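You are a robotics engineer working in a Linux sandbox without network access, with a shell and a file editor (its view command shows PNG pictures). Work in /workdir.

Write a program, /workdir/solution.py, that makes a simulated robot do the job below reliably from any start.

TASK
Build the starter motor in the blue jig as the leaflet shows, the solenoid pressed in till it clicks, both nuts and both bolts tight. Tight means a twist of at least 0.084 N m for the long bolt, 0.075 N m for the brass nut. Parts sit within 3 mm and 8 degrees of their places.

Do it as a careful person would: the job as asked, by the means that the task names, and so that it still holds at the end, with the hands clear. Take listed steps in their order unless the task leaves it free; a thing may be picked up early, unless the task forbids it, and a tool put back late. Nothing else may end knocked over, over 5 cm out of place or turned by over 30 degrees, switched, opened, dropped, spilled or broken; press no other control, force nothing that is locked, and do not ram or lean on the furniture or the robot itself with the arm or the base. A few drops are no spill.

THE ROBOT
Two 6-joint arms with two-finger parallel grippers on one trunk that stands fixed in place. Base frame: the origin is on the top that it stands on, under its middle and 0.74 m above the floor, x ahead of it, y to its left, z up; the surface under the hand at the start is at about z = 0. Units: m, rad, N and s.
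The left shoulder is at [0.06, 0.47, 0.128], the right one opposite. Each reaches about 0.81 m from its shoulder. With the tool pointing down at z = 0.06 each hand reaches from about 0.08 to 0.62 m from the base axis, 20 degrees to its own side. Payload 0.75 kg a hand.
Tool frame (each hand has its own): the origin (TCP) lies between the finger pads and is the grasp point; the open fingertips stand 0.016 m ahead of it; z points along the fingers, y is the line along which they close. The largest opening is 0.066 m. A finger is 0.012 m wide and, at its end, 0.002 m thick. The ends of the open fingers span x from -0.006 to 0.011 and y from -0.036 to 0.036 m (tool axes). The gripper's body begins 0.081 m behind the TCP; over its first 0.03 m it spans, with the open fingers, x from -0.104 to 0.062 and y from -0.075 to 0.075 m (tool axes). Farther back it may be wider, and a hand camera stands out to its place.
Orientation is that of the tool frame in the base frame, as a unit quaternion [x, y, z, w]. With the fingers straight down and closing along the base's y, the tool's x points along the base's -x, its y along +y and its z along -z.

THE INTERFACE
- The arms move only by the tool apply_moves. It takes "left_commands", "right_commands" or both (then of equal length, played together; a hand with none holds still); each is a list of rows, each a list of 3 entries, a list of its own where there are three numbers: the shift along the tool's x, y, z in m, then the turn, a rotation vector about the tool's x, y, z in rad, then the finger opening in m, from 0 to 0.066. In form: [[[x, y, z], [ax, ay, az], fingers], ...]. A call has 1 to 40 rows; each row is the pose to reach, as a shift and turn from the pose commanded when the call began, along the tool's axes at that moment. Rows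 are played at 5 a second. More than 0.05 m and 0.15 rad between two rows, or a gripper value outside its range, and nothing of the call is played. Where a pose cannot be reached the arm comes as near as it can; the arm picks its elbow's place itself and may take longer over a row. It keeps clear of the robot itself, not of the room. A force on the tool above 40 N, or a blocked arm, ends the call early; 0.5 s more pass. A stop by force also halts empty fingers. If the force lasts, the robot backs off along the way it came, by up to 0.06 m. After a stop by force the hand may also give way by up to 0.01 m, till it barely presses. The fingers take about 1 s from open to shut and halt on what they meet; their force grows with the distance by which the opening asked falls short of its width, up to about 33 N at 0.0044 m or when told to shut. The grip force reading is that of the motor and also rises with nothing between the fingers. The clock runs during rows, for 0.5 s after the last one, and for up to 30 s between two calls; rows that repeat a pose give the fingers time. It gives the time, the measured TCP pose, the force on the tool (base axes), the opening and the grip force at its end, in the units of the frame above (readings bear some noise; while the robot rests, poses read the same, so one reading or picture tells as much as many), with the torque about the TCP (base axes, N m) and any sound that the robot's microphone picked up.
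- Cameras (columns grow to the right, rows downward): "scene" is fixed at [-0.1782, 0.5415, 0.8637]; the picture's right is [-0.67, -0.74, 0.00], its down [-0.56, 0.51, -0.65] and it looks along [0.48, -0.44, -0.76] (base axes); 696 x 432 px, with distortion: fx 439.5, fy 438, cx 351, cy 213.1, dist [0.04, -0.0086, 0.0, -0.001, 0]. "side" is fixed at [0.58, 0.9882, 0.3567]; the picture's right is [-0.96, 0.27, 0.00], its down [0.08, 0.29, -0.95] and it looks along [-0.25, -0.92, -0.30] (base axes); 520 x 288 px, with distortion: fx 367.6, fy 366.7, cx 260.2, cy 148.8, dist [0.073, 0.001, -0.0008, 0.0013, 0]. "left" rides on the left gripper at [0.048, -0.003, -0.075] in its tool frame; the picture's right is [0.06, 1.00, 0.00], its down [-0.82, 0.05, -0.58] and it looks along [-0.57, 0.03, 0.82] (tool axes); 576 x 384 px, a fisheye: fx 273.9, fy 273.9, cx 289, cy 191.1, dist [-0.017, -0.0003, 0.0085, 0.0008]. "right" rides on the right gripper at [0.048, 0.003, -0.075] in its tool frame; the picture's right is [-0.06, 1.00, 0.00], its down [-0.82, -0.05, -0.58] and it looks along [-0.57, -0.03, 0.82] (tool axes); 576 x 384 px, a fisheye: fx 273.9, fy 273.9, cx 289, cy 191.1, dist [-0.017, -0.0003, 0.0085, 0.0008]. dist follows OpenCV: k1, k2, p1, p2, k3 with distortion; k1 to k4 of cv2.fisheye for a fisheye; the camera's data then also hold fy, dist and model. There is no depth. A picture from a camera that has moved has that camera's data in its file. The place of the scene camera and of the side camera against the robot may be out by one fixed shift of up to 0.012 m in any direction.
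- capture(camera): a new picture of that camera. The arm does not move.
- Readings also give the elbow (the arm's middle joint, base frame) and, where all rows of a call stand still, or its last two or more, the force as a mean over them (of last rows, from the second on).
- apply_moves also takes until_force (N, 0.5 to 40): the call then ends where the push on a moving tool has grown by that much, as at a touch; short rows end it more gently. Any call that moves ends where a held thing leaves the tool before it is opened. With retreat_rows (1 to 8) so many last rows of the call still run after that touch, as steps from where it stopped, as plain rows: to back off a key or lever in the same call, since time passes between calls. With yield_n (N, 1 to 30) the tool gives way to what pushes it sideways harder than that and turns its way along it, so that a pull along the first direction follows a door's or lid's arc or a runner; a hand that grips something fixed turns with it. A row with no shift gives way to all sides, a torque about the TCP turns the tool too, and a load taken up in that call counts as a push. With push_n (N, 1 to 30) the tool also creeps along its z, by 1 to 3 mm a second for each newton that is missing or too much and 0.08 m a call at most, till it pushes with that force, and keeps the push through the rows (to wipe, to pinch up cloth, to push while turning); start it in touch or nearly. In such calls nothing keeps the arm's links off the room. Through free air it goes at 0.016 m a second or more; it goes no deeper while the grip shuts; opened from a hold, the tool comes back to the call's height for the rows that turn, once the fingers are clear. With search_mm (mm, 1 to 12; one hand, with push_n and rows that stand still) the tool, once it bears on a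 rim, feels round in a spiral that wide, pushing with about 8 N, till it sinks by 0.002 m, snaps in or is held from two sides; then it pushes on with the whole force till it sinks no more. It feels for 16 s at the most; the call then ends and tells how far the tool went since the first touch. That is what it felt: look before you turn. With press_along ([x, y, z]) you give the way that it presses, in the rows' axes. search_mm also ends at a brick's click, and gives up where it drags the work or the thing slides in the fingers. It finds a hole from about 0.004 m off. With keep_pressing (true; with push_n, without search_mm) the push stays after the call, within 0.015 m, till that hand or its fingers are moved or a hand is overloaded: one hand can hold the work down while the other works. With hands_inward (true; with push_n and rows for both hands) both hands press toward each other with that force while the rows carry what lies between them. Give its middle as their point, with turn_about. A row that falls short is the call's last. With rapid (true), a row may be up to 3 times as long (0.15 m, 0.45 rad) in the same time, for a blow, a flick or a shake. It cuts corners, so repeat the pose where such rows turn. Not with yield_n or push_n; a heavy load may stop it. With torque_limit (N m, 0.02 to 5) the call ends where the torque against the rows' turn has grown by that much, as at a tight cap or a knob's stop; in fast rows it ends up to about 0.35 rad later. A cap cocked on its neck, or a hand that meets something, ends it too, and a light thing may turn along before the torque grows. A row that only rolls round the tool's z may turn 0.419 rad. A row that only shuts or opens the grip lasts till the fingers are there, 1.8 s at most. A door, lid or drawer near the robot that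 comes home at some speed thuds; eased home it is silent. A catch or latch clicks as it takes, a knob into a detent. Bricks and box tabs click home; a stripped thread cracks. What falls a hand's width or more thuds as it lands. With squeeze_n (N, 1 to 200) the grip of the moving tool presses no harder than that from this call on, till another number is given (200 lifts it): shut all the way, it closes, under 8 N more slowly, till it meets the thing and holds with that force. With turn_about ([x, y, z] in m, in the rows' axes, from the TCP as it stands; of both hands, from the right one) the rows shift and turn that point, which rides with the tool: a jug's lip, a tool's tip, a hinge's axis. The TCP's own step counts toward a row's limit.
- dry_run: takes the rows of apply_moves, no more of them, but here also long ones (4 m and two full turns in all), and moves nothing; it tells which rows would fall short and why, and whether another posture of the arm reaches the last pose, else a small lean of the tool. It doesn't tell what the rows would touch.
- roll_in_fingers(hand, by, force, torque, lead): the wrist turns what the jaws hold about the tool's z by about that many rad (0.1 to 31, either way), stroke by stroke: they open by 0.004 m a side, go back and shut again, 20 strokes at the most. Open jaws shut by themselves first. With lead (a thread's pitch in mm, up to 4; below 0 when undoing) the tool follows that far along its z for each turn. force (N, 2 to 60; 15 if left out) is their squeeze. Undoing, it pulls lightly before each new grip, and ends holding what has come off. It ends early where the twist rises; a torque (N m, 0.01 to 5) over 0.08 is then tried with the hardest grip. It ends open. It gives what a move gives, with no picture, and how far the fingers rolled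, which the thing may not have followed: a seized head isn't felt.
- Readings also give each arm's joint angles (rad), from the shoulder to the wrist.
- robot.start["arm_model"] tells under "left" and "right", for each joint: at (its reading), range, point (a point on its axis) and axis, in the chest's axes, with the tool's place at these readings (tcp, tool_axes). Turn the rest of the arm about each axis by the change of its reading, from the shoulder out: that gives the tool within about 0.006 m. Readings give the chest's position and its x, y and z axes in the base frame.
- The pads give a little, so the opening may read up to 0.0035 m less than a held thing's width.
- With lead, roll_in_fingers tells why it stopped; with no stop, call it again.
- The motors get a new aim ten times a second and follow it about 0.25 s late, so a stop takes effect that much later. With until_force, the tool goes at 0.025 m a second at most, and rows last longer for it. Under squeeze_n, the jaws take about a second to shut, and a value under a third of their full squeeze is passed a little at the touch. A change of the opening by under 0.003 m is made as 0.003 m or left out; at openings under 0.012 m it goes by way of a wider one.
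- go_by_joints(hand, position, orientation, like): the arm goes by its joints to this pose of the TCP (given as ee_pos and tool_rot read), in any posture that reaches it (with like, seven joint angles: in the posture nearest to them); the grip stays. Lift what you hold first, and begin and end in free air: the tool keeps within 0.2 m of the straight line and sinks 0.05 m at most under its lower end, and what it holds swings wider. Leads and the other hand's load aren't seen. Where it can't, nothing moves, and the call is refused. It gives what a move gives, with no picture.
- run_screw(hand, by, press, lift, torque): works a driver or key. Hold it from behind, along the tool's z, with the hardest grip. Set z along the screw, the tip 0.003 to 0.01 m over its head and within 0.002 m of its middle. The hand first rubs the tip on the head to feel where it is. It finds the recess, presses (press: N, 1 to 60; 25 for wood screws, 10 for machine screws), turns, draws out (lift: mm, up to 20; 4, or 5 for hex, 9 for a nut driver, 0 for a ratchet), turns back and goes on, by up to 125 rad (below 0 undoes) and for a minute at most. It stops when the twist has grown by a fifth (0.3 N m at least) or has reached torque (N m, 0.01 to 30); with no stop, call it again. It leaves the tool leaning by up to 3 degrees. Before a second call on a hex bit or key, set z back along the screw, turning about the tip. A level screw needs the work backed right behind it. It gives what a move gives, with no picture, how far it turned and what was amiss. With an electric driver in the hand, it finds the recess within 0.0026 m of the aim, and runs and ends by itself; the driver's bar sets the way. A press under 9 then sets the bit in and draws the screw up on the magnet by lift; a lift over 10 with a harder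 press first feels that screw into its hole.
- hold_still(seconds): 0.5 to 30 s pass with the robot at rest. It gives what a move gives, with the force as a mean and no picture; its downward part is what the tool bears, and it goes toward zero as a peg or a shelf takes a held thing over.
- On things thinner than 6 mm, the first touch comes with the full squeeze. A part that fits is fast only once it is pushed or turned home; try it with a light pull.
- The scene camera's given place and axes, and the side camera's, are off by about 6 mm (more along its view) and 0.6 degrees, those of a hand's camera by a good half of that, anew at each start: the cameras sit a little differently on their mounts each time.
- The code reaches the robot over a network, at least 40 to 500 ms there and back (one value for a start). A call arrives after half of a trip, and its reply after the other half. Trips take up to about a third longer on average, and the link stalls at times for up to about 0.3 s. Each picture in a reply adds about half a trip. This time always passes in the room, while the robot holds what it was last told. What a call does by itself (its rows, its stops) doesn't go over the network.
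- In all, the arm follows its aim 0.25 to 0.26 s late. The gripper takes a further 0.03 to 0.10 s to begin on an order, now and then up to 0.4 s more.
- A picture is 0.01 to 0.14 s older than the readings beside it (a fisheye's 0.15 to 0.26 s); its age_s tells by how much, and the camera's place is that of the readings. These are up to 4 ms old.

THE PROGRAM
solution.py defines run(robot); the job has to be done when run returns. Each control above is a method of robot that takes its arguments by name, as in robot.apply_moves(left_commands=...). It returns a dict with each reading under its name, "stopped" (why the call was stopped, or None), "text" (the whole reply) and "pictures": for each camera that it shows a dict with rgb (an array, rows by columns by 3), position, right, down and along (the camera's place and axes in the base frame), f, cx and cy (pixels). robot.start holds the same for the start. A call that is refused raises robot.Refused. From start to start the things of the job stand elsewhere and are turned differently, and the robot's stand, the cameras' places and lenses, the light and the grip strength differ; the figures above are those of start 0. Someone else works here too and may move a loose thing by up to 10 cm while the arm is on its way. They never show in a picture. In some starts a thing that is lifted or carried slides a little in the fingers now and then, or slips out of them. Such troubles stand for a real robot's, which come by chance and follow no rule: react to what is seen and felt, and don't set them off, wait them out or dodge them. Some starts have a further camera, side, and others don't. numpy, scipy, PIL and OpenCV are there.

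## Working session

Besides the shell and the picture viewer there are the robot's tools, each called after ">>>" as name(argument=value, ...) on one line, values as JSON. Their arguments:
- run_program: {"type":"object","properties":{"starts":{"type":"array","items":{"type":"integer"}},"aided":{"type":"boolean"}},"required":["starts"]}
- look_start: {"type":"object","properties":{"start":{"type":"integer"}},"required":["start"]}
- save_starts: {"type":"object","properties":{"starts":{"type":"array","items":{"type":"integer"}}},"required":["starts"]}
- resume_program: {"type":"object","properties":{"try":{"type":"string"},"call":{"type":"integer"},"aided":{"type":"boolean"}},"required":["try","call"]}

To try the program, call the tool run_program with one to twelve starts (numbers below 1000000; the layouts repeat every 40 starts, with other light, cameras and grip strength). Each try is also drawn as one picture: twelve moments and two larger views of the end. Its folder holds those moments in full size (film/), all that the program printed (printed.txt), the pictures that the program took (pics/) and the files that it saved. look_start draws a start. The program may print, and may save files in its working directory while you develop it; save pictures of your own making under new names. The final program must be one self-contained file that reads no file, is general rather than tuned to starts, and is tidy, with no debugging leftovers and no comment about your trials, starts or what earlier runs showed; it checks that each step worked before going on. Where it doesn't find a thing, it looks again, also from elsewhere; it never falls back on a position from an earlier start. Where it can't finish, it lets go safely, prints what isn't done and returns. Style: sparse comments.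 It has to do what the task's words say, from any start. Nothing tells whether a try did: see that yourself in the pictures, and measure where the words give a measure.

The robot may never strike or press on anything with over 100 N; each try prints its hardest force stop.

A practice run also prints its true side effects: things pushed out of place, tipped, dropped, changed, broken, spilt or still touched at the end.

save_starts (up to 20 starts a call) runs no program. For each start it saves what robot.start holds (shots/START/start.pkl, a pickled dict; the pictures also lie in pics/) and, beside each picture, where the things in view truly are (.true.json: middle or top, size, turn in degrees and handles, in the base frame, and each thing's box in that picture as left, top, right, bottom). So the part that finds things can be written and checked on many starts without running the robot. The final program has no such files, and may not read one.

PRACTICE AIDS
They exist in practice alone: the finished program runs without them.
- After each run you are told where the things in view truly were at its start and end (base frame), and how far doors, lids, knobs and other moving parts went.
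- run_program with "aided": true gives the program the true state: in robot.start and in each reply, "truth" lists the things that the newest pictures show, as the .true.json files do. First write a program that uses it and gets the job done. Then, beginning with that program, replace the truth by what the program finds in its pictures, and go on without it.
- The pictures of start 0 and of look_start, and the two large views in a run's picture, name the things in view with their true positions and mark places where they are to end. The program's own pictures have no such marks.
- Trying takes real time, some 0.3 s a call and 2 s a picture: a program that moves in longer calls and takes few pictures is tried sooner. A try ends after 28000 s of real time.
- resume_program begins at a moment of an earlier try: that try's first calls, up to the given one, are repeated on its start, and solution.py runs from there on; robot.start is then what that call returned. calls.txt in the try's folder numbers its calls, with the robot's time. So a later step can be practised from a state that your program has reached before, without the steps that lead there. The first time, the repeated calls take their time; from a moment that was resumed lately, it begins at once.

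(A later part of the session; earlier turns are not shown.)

View /workdir/tmp/o.png

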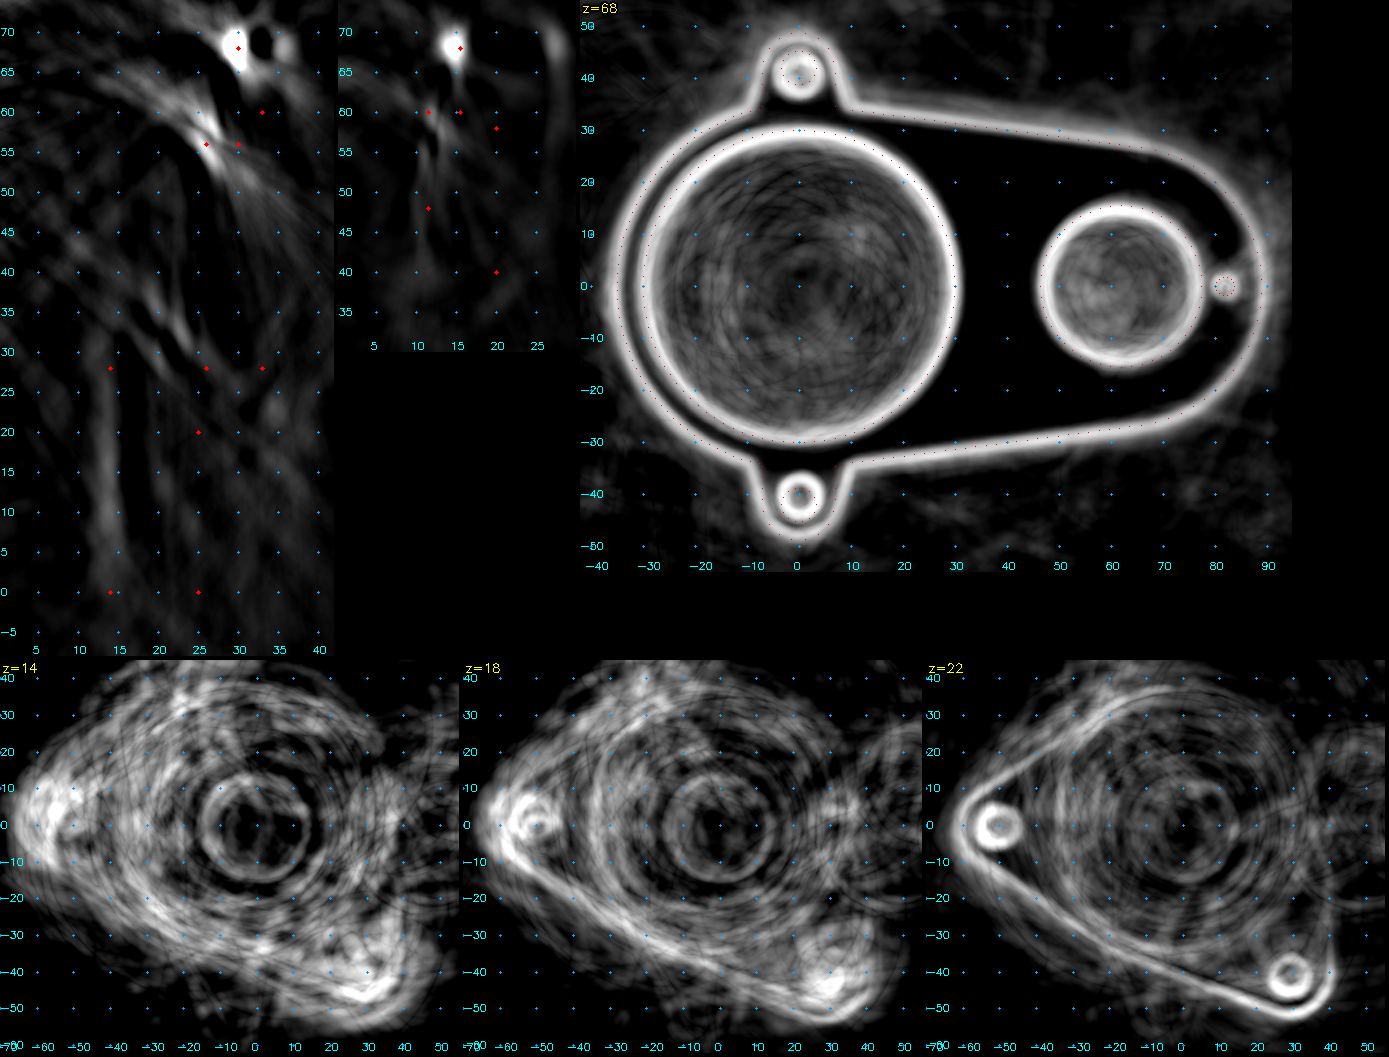

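```bash
cd /workdir && ls -la . src dev runs && wc -l src/*.py dev/*.py && cat src/a_geom.py src/b_solid.py
```

```text
.:
total 44
drwxr-xr-x  9 agent agent 4096 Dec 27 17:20 .
drwxr-xr-x 22 root  root  4096 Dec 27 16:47 ..
drwxr-xr-x  2 agent agent 4096 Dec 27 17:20 dev
drwxr-xr-x  2 agent agent 4096 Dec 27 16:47 pics
drwxr-xr-x 15 agent agent 4096 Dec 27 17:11 runs
drwxr-xr-x 42 agent agent 4096 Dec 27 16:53 shots
-rw-r--r--  1 agent agent 6135 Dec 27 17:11 solution.py
drwxr-xr-x  2 agent agent 4096 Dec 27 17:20 src
drwxr-xr-x  3 agent agent 4096 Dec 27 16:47 start0
drwxr-xr-x  2 agent agent 4096 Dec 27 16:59 tmp

dev:
total 60
drwxr-xr-x 2 agent agent 4096 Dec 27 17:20 .
drwxr-xr-x 9 agent agent 4096 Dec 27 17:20 ..
-rw-r--r-- 1 agent agent 5177 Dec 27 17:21 calib.py
-rw-r--r-- 1 agent agent 2214 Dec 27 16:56 core0.py
-rw-r--r-- 1 agent agent 3321 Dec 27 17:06 core1.py
-rw-r--r-- 1 agent agent  836 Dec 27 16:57 e1.py
-rw-r--r-- 1 agent agent 1624 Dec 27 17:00 e2.py
-rw-r--r-- 1 agent agent 1262 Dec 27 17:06 e3.py
-rw-r--r-- 1 agent agent 2814 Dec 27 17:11 e4.py
-rw-r--r-- 1 agent agent  799 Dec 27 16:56 kin0.py
-rw-r--r-- 1 agent agent  757 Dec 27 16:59 leaf.py
-rw-r--r-- 1 agent agent 1324 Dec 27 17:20 lib.py
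-rw-r--r-- 1 agent agent  939 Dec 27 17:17 show.py
-rw-r--r-- 1 agent agent 2871 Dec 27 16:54 util.py

runs:
total 60
drwxr-xr-x 15 agent agent 4096 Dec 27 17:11 .
drwxr-xr-x  9 agent agent 4096 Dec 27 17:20 ..
drwxr-xr-x  3 agent agent 4096 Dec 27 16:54 003_start5
drwxr-xr-x  4 agent agent 4096 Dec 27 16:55 004_start0
drwxr-xr-x  4 agent agent 4096 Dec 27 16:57 005_start0
drwxr-xr-x  4 agent agent 4096 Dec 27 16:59 006_start10
drwxr-xr-x  4 agent agent 4096 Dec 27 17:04 007_start10
drwxr-xr-x  4 agent agent 4096 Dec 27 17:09 008_start10
drwxr-xr-x  4 agent agent 4096 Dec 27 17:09 008_start22
drwxr-xr-x  4 agent agent 4096 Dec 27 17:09 008_start3
drwxr-xr-x  4 agent agent 4096 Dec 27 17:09 008_start5
drwxr-xr-x  4 agent agent 4096 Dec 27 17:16 009_start10
drwxr-xr-x  4 agent agent 4096 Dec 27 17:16 009_start14
drwxr-xr-x  4 agent agent 4096 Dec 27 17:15 009_start24
drwxr-xr-x  4 agent agent 4096 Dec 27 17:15 009_start38

src:
total 40
drwxr-xr-x 2 agent agent 4096 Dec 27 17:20 .
drwxr-xr-x 9 agent agent 4096 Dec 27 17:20 ..
-rw-r--r-- 1 agent agent 2091 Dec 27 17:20 a_geom.py
-rw-r--r-- 1 agent agent 8627 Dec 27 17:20 b_solid.py
-rw-r--r-- 1 agent agent 3853 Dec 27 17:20 c_models.py
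-rw-r--r-- 1 agent agent 9768 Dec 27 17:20 d_vision.py
  101 src/a_geom.py
  185 src/b_solid.py
   59 src/c_models.py
  216 src/d_vision.py
   84 dev/calib.py
   35 dev/core0.py
   52 dev/core1.py
   18 dev/e1.py
   34 dev/e2.py
   25 dev/e3.py
   48 dev/e4.py
   21 dev/kin0.py
   15 dev/leaf.py
   21 dev/lib.py
   17 dev/show.py
   55 dev/util.py
  986 total
"""Builds the geared starter motor in the blue jig.

Every thing is found by fitting a solid model to the edges in the pictures. Lengths are in
metres, except in the model tables, which are in millimetres. Poses are 4 x 4 matrices.
"""
import cv2
import numpy as np
from scipy import ndimage
from scipy.spatial import ConvexHull
from scipy.spatial.transform import Rotation

cv2.setNumThreads(1)
MM = 1e-3
DEG = np.pi / 180
EX, EY, EZ = np.eye(3)


# ---------------------------------------------------------------- geometry

def unit(v):
    v = np.asarray(v, float)
    return v / np.maximum(np.linalg.norm(v, axis=-1, keepdims=True), 1e-12)


def norm(v):
    return float(np.linalg.norm(v))


def wrap(angle, period=2 * np.pi):
    return (angle + period / 2) % period - period / 2


def pose(place=(0, 0, 0), axes=None):
    T = np.eye(4)
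    T[:3, 3] = place
    if axes is not None:
        T[:3, :3] = axes
    return T


def shift(x=0.0, y=0.0, z=0.0):
    return pose((x, y, z))


def turn(vector):
    return pose(axes=cv2.Rodrigues(np.asarray(vector, float))[0])


def rx(a):
    return turn(a * EX)


def ry(a):
    return turn(a * EY)


def rz(a):
    return turn(a * EZ)


def inv(T):
    return pose(-T[:3, 3] @ T[:3, :3], T[:3, :3].T)


def apply(T, points):
    return np.asarray(points) @ T[:3, :3].T + T[:3, 3]


def twist(xi):
    return pose(xi[:3], turn(xi[3:])[:3, :3])


def untwist(T):
    return np.r_[T[:3, 3], Rotation.from_matrix(T[:3, :3]).as_rotvec()]


def adjoint(T):
    A = np.zeros((6, 6))
    A[:3, :3] = A[3:, 3:] = T[:3, :3]
    A[:3, 3:] = np.cross(T[:3, 3], T[:3, :3].T).T
    return A


def heading(v):
    return float(np.arctan2(v[1], v[0]))


def between(a, b):
    """The shortest turn that takes direction a to direction b."""
    axis = np.cross(a, b)
    return turn(unit(axis) * np.arctan2(norm(axis), np.dot(a, b)))


def lean_of(T):
    return float(np.arccos(np.clip(T[2, 2], -1, 1)))


def upright(T):
    """The pose with its z axis stood up, at the same place."""
    return pose(T[:3, 3], between(T[:3, 2], EZ)[:3, :3] @ T[:3, :3])


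# ---------------------------------------------------------------- solid models

DARK, STEEL, BRASS, COPPER, CREAM, BLUE, WOOD, GOLD, OLIVE, WHITE = range(1, 11)
CUT = 0


def spaced(a, b, step):
    n = max(1, int(round(norm(b - a) / step)))
    return a + (b - a) * ((np.arange(n) + 0.5) / n)[:, None]


class Turned:
    """An outline of (radius, height) pairs, anticlockwise, spun about an upright axis."""

    def __init__(self, stuff, outline, at=(0, 0)):
        self.stuff, self.outline, self.at = stuff, np.array(outline, float), np.array(at, float)
        r, low, high = self.outline[:, 0].max(), self.outline[:, 1].min(), self.outline[:, 1].max()
        self.box = np.array([[*(self.at - r), low], [*(self.at + r), high]])

    def holds(self, x, y, z):
        r, inside = np.hypot(x - self.at[0], y - self.at[1]), False
        for (r0, z0), (r1, z1) in zip(self.outline, np.roll(self.outline, -1, 0)):
            if z0 != z1 and r0 + r1 > 0:
                inside = inside ^ (((z0 > z) != (z1 > z)) & (r < r0 + (z - z0) * (r1 - r0) / (z1 - z0)))
        return inside

    def edges(self, step):
        ends = np.roll(self.outline, -1, 0)
        normals = unit((ends - self.outline)[:, ::-1] * [1, -1])

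        def spun(rz_pair, angle):
            return np.c_[rz_pair[0] * np.cos(angle), rz_pair[0] * np.sin(angle), np.full(len(angle), rz_pair[1])]

        centre = np.r_[self.at, 0]
        for k, (a, b) in enumerate(zip(self.outline, ends)):
            if a[0] > 0:
                t = np.linspace(0, 2 * np.pi, max(14, int(2 * np.pi * a[0] / step)), endpoint=False)
                yield spun(a, t) + centre, spun((1, 0), t + np.pi / 2), spun(normals[k - 1], t), spun(normals[k], t)
            if normals[k, 0] > 0.3 and norm(b - a) > 1.6:
                t = np.linspace(0, 2 * np.pi, 40, endpoint=False)
                for p in spaced(a, b, step):
                    yield (spun(p, t) + centre, spun(unit(b - a), t),
                           spun(normals[k], t - t[1] / 2), spun(normals[k], t + t[1] / 2))


class Convex:
    """The convex hull of some corners."""

    def __init__(self, stuff, corners):
        self.stuff, self.hull = stuff, ConvexHull(corners)
        self.planes = np.unique(self.hull.equations.round(6), axis=0)
        self.box = np.array([self.hull.min_bound, self.hull.max_bound])

    def holds(self, x, y, z):
        inside = True
        for a, b, c, d in sorted(self.planes, key=lambda plane: abs(plane[2])):
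            inside = inside & (a * x + b * y + d + (c * z if c else 0) < 0)
        return inside

    def edges(self, step):
        hull = self.hull
        for i, others in enumerate(hull.neighbors):
            for k, j in enumerate(others):
                n1, n2 = hull.equations[i, :3], hull.equations[j, :3]
                if i < j and n1 @ n2 < 0.9999:
                    a, b = hull.points[np.delete(hull.simplices[i], k)]
                    p = spaced(a, b, step)
                    yield p, *(np.tile(v, (len(p), 1)) for v in (unit(b - a), n1, n2))


def tube(stuff, outer, z0, z1, inner=0, at=(0, 0)):
    return Turned(stuff, [(inner, z0), (outer, z0), (outer, z1), (inner, z1)], at)


def polar(r, degrees):
    return r * np.cos(degrees * DEG), r * np.sin(degrees * DEG)


def prism(stuff, corners, z0, z1):
    return Convex(stuff, [(x, y, z) for x, y in corners for z in (z0, z1)])


def plate(stuff, discs, z0, z1):
    """A flat piece stretched round some (x, y, radius) discs."""
    rim = [np.add((x, y), polar(r, a)) for x, y, r in discs
           for a in np.linspace(0, 360, 4 * int(np.clip(r * 0.6, 4, 16)), endpoint=False)]
    return prism(stuff, rim, z0, z1)


def block(stuff, x0, x1, y0, y1, z0, z1, rounded=0, degrees=0):
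    corners = [(x, y) for x in (x0 + rounded, x1 - rounded) for y in (y0 + rounded, y1 - rounded)]
    corners = np.array(corners) @ rz(degrees * DEG)[:2, :2].T
    return plate(stuff, [(x, y, rounded) for x, y in corners], z0, z1) if rounded else prism(stuff, corners, z0, z1)


def hexagon(stuff, flats, z0, z1, at=(0, 0)):
    return prism(stuff, [np.add(at, polar(flats / np.sqrt(3), a)) for a in range(0, 360, 60)], z0, z1)


def wire(stuff, r, *points):
    pieces = []
        across = between(EZ, unit(np.subtract(b, a)))[:3, :2]
        ring = np.array([across @ polar(r, angle) for angle in range(0, 360, 30)])
        pieces.append(Convex(stuff, np.r_[ring + a, ring + b]))
    return pieces


class Shape:
    """Solids added, or cut away, in order; keeps sampled edges, a skin and a voxel grid."""

    def __init__(self, solids, step=2.0, cell=1.0):
        self.solids = solids
        boxes = np.array([s.box for s in solids if s.stuff])
        low, high = boxes[:, 0].min(0), boxes[:, 1].max(0)
        self.low, self.high, self.cell = low * MM, high * MM, cell * MM
        self.middle, self.radius = (low + high) / 2 * MM, norm(high - low) / 2 * MM
        self._sample_edges(step)
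        self._fill_grid(low, high, cell, step)

    def _holds(self, points):
        inside = np.zeros(len(points), bool)
        for s in self.solids:
            near = np.flatnonzero(((points > s.box[0]) & (points < s.box[1])).all(1))
            inside[near[s.holds(*points[near].T)]] = s.stuff != CUT
        return inside

    def _sample_edges(self, step):
        P, T, A, B = (np.concatenate(x) for x in zip(*(e for s in self.solids for e in s.edges(step))))
        dot = (A * B).sum(1)
        crease = dot < np.cos(32 * DEG)
        signs = np.array([(1, 1), (1, -1), (-1, 1), (-1, -1)])
        filled = []
        for a, b in signs:
            way = unit((a - b * dot)[:, None] * A + (b - a * dot)[:, None] * B)
            filled.append(self._holds(P + 0.3 * way))
        filled = np.array(filled).T
        count = filled.sum(1)
        facing = np.where((count == 1)[:, None], -signs[filled.argmax(1)], signs[filled.argmin(1)])
        facing[~crease] = 1
        keep = np.where(crease, count % 2 == 1, filled[:, 3] & ~filled[:, 0])
        _, first = np.unique(np.c_[P / 0.3, np.abs(T) * 2].round()[keep], axis=0, return_index=True)
        keep = np.flatnonzero(keep)[np.random.default_rng(0).permutation(first)]
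        self.points, self.tangents = (P[keep] * MM).astype('f4'), T[keep].astype('f4')
        self.faces = np.array([A * facing[:, :1], B * facing[:, 1:]], 'f4')[:, keep]
        self.crease = crease[keep]

    def _fill_grid(self, low, high, cell, step):
        axes = [np.arange(a - 1.5 * cell + 0.01, b + 2 * cell, cell) for a, b in zip(low, high)]
        self.origin = np.array([a[0] for a in axes]) * MM
        self.grid = np.zeros([len(a) for a in axes], np.uint8)
        for s in self.solids:
            part = tuple(slice(*np.searchsorted(a, span)) for a, span in zip(axes, s.box.T))
            inside = s.holds(*np.ix_(*(a[k] for a, k in zip(axes, part))))
            self.grid[part][np.broadcast_to(inside, self.grid[part].shape)] = s.stuff
        full = self.grid > 0
        cells = np.argwhere(full & ~ndimage.binary_erosion(full))
        cells = cells[np.random.default_rng(0).permutation(len(cells))]
        cells = cells[np.sort(np.unique((cells * cell / step / 1.25).astype(int), axis=0, return_index=True)[1])]
        around = np.argwhere(np.ones((3, 3, 3))) - 1
        self.skin_normals = unit(-sum(full[tuple((cells + k).T)][:, None] * k for k in around))
        self.skin_stuff = self.grid[tuple(cells.T)]
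        self.skin = self.origin + (cells + 0.5 * self.skin_normals) * self.cell

    def hides(self, points, eye):
        """Which of the points this shape hides from the eye; all in the shape's frame."""
        start = ((points - self.origin) / self.cell + 0.5).astype('f4')
        way = unit(eye - points).astype('f4') + np.float32(1e-9)
        size = np.array(self.grid.shape, 'f4')
        t0, t1 = (0.01 - start) / way, (size - 0.01 - start) / way
        enter = np.maximum(np.minimum(t0, t1).max(1), 0)
        leave = np.minimum(np.maximum(t0, t1).min(1), np.linalg.norm(eye - points, axis=1) / self.cell)
        hidden = np.zeros(len(points), bool)
        live = np.flatnonzero(enter < leave)
        steps = np.arange(24, dtype='f4')
        while len(live):
            t = np.minimum(enter[live, None] + steps, leave[live, None].astype('f4'))
            i, j, k = ((start[live, a, None] + way[live, a, None] * t).astype(np.int32) for a in range(3))
            hit = self.grid[i, j, k].any(1)
            hidden[live[hit]] = True
            enter[live] += len(steps)
            live = live[~hit & (enter[live] < leave[live])]
        return hidden
```

```bash
cd /workdir && cat src/c_models.py src/d_vision.py
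```

```text
def make_shapes():
    pins = [polar(57, 180), polar(57, -50)]
    ears = [(0, 42), (0, -42)]
    studs = [(0, 15), (0, -15)]
    planets = [polar(15, a) for a in (0, 120, 240)]
    shapes = {
        'jig': Shape([
            block(BLUE, -100, 100, -70, 70, 0, 8, rounded=8),
            block(BLUE, -66, 66, -45, -35, 8, 55), block(BLUE, -66, 66, 35, 45, 8, 55),
            block(BLUE, -72, 60, -55, 45, 55, 63, rounded=4), tube(CUT, 27, 55, 63),
            *[Turned(STEEL, [(0, 63), (3.5, 63), (3.5, 70), (2, 72), (0, 72)], at) for at in pins],
            *[tube(STEEL, 7, 8, 9.5, at=(x, y)) for x in (-88, 88) for y in (-58, 58)]], 3, 1.5),
        'nose': Shape([
            tube(STEEL, 25, 0, 20), plate(STEEL, [(0, 0, 38), *[(x, y, 10) for x, y in pins]], 20, 28),
            tube(STEEL, 33, 28, 60), plate(STEEL, [(0, 0, 35), (62, 0, 27)], 58, 68),
            *[plate(STEEL, [(x, y, 7), (x, y * 0.7, 7)], 58, 68) for x, y in ears],
            tube(STEEL, 20, 40, 58, at=(62, 0)), tube(STEEL, 1.8, 68, 70, at=(82, 0)),
            tube(CUT, 30, 56, 68), tube(CUT, 26, 28, 56), tube(CUT, 14, 0, 28),
            tube(CUT, 15.5, 60, 68, at=(62, 0)), tube(CUT, 11.5, 48, 60, at=(62, 0)),
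            *[tube(CUT, 4.5, 20, 28, at=at) for at in pins], *[tube(CUT, 3.3, 58, 68, at=at) for at in ears]]),
        'pinion': Shape([
            tube(DARK, 12.5, 0, 22), tube(DARK, 9, 22, 30),
            Turned(OLIVE, [(0, 30), (17, 30), (20, 33), (20, 54), (17, 57), (0, 57)]),
            Turned(STEEL, [(0, 57), (13, 57), (13, 76), (0, 76)]),
            Turned(CUT, [(0, 0), (5.3, 0), (5.3, 74), (7, 76), (0, 76)])], 1.5, 0.7),
        'ring': Shape([
            tube(CREAM, 30, 0, 25), tube(CUT, 27.5, 22, 25), tube(CUT, 24.5, 3, 22), tube(CUT, 6, 0, 3)], 1.5, 0.7),
        'carrier': Shape([
            tube(STEEL, 5, 0, 62), tube(STEEL, 21.5, 62, 66),
            *[Turned(STEEL, [(0, 66), (2.7, 66), (2.7, 75), (1.7, 76), (0, 76)], at) for at in planets]], 1.2, 0.6),
        'planet': Shape([tube(DARK, 8.7, 0, 12), tube(COPPER, 4.5, 0, 12), tube(CUT, 3, 0, 12)], 1, 0.5),
        'bearing': Shape([tube(STEEL, 27, 0, 2), tube(STEEL, 10, 2, 10), tube(CUT, 6, 0, 10)], 1.5, 0.5),
        'armature': Shape([
            tube(DARK, 5.5, 0, 12), tube(STEEL, 4.5, 12, 26),
            Turned(COPPER, [(0, 26), (14, 26), (20, 34), (0, 34)]), tube(STEEL, 22.5, 34, 74),
            Turned(COPPER, [(0, 74), (20, 74), (20, 80), (14, 88), (14, 106), (0, 106)]),
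            tube(STEEL, 4, 106, 120)], 1.5, 0.7),
        'barrel': Shape([tube(DARK, 33, 0, 90, 30.5), tube(DARK, 30.5, 20, 70, 24)], 2, 0.8),
        'plunger': Shape([
            Turned(STEEL, [(0, 0), (9.5, 0), (11, 1.5), (11, 42.5), (9.5, 44), (0, 44)])], 1.2, 0.6),
        'solenoid': Shape([
            tube(STEEL, 15, 0, 8, 11.5), tube(GOLD, 26, 8, 66), tube(DARK, 24.5, 66, 77),
            *[tube(DARK, 6.5, 77, 80, at=at) for at in studs], *[tube(COPPER, 3.8, 80, 97, at=at) for at in studs],
            block(BRASS, 14.6, 15.4, -3, 3, 77, 85), tube(CUT, 2, 8, 11, at=(20, 0))], 1.5, 0.7),
        'brushes': Shape([
            tube(OLIVE, 33, 0, 3, 15), tube(DARK, 30, -3, 0, 27),
            block(DARK, 27, 39, -5, 5, 3, 12),
            *wire(DARK, 2.5, (39, 0, 7), (46, 0, 5), (50, 0, -8), (58, 0, -12)),
            tube(COPPER, 8, -14.5, -13.3, 4.3, at=(67, 0))], 1.5, 0.6),
        'cover': Shape([
            tube(DARK, 33, 0, 26, 30.5), block(CUT, 20, 40, -20, 20, 0, 26),
            tube(DARK, 33, 26, 29), tube(DARK, 9, 29, 39),
            *[tube(DARK, 7, 10, 29, 3.5, at) for at in ears]], 1.5, 0.7),
        'nut': Shape([tube(BRASS, 8, 0, 2), hexagon(BRASS, 11, 2, 9), tube(CUT, 4, 0, 9)], 0.8, 0.4),
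        'bolt': Shape([tube(STEEL, 2.5, 0, 127), tube(STEEL, 6.5, 127, 128.5), hexagon(STEEL, 9, 128.5, 134)], 1, 0.5),
    }
    return shapes


# ---------------------------------------------------------------- pictures and model fitting

class Picture:
    def __init__(self, data):
        self.rgb = np.asarray(data['rgb'], np.uint8)
        self.size = np.array(self.rgb.shape[1::-1])
        self.focal = np.array([data['f'], data.get('fy', data['f'])])
        self.centre = np.array([data['cx'], data['cy']])
        self.dist = np.array(data.get('dist', np.zeros(5)), float)
        self.fisheye = data.get('model') == 'fisheye'
        axes = np.array([data['right'], data['down'], data['along']]).T
        self.given = pose(data['position'], Rotation.from_matrix(axes).as_matrix())
        self.blocked = np.zeros(self.rgb.shape[:2], np.uint8)
        if self.fisheye:
            self.blocked += 1
            cv2.circle(self.blocked, tuple(int(c) for c in self.centre), 280, 0, -1)
        self._slopes = None

    @property
    def slopes(self):
        if self._slopes is None:
            tone = np.sqrt(cv2.GaussianBlur(self.rgb.astype('f4'), (0, 0), 0.7) + 6) * 20
            mix = np.array([[0.3, 0.5, 0.2], [0.7, 0, -0.7], [-0.4, 0.8, -0.4]], 'f4')
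            tone = cv2.transform(tone, mix)
            self._slopes = [cv2.Scharr(tone, -1, *d, scale=1 / 32) for d in ((1, 0), (0, 1))]
        return self._slopes

    def pixels(self, points):
        """Pixels of points given in the camera's frame."""
        x, y, z = np.moveaxis(points, -1, 0)
        k = self.dist
        if self.fisheye:
            r = np.maximum(np.hypot(x, y), 1e-9)
            angle = np.minimum(np.arctan2(r, z), 1.5)
            a2 = angle * angle
            scale = angle * (1 + a2 * (k[0] + a2 * (k[1] + a2 * (k[2] + a2 * k[3])))) / r
            return np.stack([x * scale, y * scale], -1) * self.focal + self.centre
        z = np.maximum(z, 0.4 * np.hypot(x, y) + 1e-9)
        x, y = x / z, y / z
        r2 = np.minimum(x * x + y * y, 1.5)
        scale = 1 + r2 * (k[0] + r2 * (k[1] + r2 * k[4]))
        return np.stack([x * scale + 2 * k[2] * x * y + k[3] * (r2 + 2 * x * x),
                         y * scale + 2 * k[3] * x * y + k[2] * (r2 + 2 * y * y)], -1) * self.focal + self.centre

    def rays(self, pixels):
        """Unit directions of pixels in the camera's frame."""
        want = flat = (np.asarray(pixels, float) - self.centre) / self.focal
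        for _ in range(4):
            r = np.maximum(np.linalg.norm(flat, axis=-1, keepdims=True), 1e-9)
            rays = np.concatenate([flat * np.sin(r) / r, np.cos(r)] if self.fisheye else [flat, r * 0 + 1], -1)
            flat = flat + want - (self.pixels(rays) - self.centre) / self.focal
        return unit(rays)

    def shows(self, pixels):
        inside = ((pixels > 2) & (pixels < self.size - 3)).all(-1)
        u, v = np.moveaxis(np.where(inside[..., None], pixels + 0.5, 0).astype(int), -1, 0)
        return inside & (self.blocked[v, u] == 0)

    def contrast(self, pixels, normals):
        """Strength of the edges that cross the normals at these (n, m, 2) pixels."""
        where = pixels.astype('f4')
        gx, gy = (cv2.remap(g, where, None, cv2.INTER_LINEAR) for g in self.slopes)
        nx, ny = normals.T.astype('f4')[:, :, None, None]
        across, along = gx * nx + gy * ny, gy * nx - gx * ny
        return np.sqrt(np.maximum((across * across - 1.5 * along * along).sum(-1), 0))


def in_sight(picture, shape, M, points, normals, screens):
    """Which surface points of a shape at M (camera frame) the picture shows."""
    seen = picture.shows(picture.pixels(apply(M, points)))
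    lifted = points + normals * shape.cell * 1.1
    for other, N in [(shape, M), *screens]:
        k = np.flatnonzero(seen)
        back = inv(N)
        seen[k] = ~other.hides(apply(back @ M, lifted[k]), back[:3, 3])
    return seen


def outline(picture, shape, M, screens=(), most=400):
    """Indices of the shape's edge samples that should show as edges."""
    eye = inv(M)[:3, 3].astype('f4')
    a, b = np.einsum('fij,ij->fi', shape.faces, eye - shape.points)
    k = np.flatnonzero(np.where(shape.crease, (a > 0) | (b > 0), a * b < 0))
    k = k[picture.shows(picture.pixels(apply(M, shape.points[k])))][:3 * most]
    return k[in_sight(picture, shape, M, shape.points[k], unit(shape.faces[:, k].sum(0)), screens)][:most]


def across_edges(picture, shape, M, k):
    """Pixels of edge samples, the normals there, and how a twist of the shape moves them."""
    points = shape.points[k].astype(float)
    steps = np.r_[np.zeros((1, 3)), np.eye(3) * 1e-5][:, None]
    pixels = picture.pixels(apply(M, points + steps))
    motion = (pixels[1:] - pixels[0]) / 1e-5
    along = unit(np.einsum('anp,na->np', motion, shape.tangents[k]))
    normals = along[:, ::-1] * [1, -1]
    J = np.einsum('anp,np->na', motion, normals)
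    return pixels[0], normals, np.c_[J, np.cross(points, J)]


class Guess:
    """A pose to be fitted, with its spread (m and rad) about a pivot, along the outer frame's axes."""

    def __init__(self, T, place, angle, pivot=(0, 0, 0)):
        self.T = self.prior = T
        A = adjoint(pose(-apply(T, pivot)) @ T)
        self.weight = A.T @ np.diag(np.r_[np.ones(3) / place, np.ones(3) / angle] ** 2) @ A
        self.spread = np.linalg.inv(self.weight)

    def moved(self):
        return untwist(inv(self.prior) @ self.T)


class Sight:
    """A shape in a picture. Both poses are chains of matrices and guesses, multiplied in order."""

    def __init__(self, picture, camera, shape, place, screens=(), trust=1.0):
        self.picture, self.camera, self.shape, self.place = picture, camera, shape, place
        self.screens, self.trust = screens, trust
        self.k = np.zeros(0, int)

    @staticmethod
    def product(chain):
        T = np.eye(4)
        for link in chain:
            T = T @ (link.T if isinstance(link, Guess) else link)
        return T

    def relative(self):
        return inv(self.product(self.camera)) @ self.product(self.place)

    def levers(self):
        """For each guess, the twist of the shape (own frame) per twist of the guess."""
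        back = inv(self.product(self.place))
        for chain, sign in ((self.place, 1), (self.camera, -1)):
            for i, link in enumerate(chain):
                if isinstance(link, Guess):
                    yield link, sign * adjoint(back @ self.product(chain[:i + 1]))

    def choose(self):
        view = inv(self.product(self.camera))
        screens = [(shape, view @ self.product(chain)) for shape, chain in self.screens]
        self.k = outline(self.picture, self.shape, self.relative(), screens)

    def search(self, reach):
        """Finds the edges within reach pixels of each sample."""
        pixels, normals, self.J = across_edges(self.picture, self.shape, self.relative(), self.k)
        steps = np.arange(-reach - 1, reach + 2.0)
        g = self.picture.contrast(pixels[:, None] + steps[:, None] * normals[:, None], normals)
        a, b, c = g[:, :-2], g[:, 1:-1], g[:, 2:]
        peak = (b > a) & (b >= c)
        self.offsets = steps[1:-1] + peak * 0.5 * (a - c) / np.minimum(a - 2 * b + c, -1e-6)
        self.strength = peak * b * b / (b * b + 16) * np.sqrt(b / (b.max(1, keepdims=True) + 1e-6))

    def pull(self, moved, blur):
        gap = self.offsets - moved[:, None]
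        w = self.strength * np.exp(-0.5 * (gap / blur) ** 2)
        total = w.sum(1) + 1e-9
        return (w * gap).sum(1) / total, total / (total + 0.25)

    def match(self):
        """The share of the expected edges that are there, 0 to 1."""
        if len(self.k) < 8:
            return 0.0
        self.search(3)
        return float(np.minimum((self.strength * np.exp(-0.5 * (self.offsets / 0.9) ** 2)).sum(1), 1).mean())


def fit(sights, guesses, blurs=(4, 2.5, 1.5, 1, 0.7)):
    """Moves the guesses until the model edges lie on the picture's, from coarse to fine."""
    slot = {id(g): slice(6 * i, 6 * i + 6) for i, g in enumerate(guesses)}
    n = 6 * len(guesses)
    for stage, blur in enumerate(blurs):
        rows = []
        for s in sights:
            if stage in (0, 2):
                s.choose()
            if len(s.k) >= 8:
                s.search(int(2.5 * blur + 2))
                A = np.zeros((6, n))
                for guess, lever in s.levers():
                    if id(guess) in slot:
                        A[:, slot[id(guess)]] += lever
                rows.append((s, s.J @ A))
        away = np.concatenate([g.moved() for g in guesses])
        prior = np.zeros((n, n))
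        for g in guesses:
            prior[slot[id(g)], slot[id(g)]] = g.weight
        x, H = np.zeros(n), prior
        for _ in range(4):
            H, b = prior.copy(), -prior @ (away + x)
            for s, J in rows:
                gap, w = s.pull(J @ x, blur)
                w = w * s.trust * min(0.5, 60 / len(w)) / (0.15 + 0.3 * blur * blur)
                H += (J.T * w) @ J
                b += J.T @ (w * gap)
            x += np.linalg.solve(H, b)
        spread = np.linalg.inv(H)
        for g in guesses:
            g.T = g.T @ twist(x[slot[id(g)]])
            g.spread = spread[slot[id(g)], slot[id(g)]]


def slide(picture, shape, M, reach, screens=(), most=90):
    """The best score of the shape's outline within reach pixels, and the pose that gives it."""
    k = outline(picture, shape, M, screens, most)
    if len(k) < 12:
        return 0.0, M
    pixels, normals, _ = across_edges(picture, shape, M, k)
    steps = np.arange(-reach, reach + 1, 1.5)
    moves = np.stack(np.meshgrid(steps, steps), -1).reshape(-1, 2)
    g = picture.contrast(pixels[:, None] + moves, normals)
    score = (g / (g + 5)).mean(0)
    middle = pixels.mean(0)
    return float(score.max()), between(*picture.rays([middle, middle + moves[score.argmax()]])) @ M
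```

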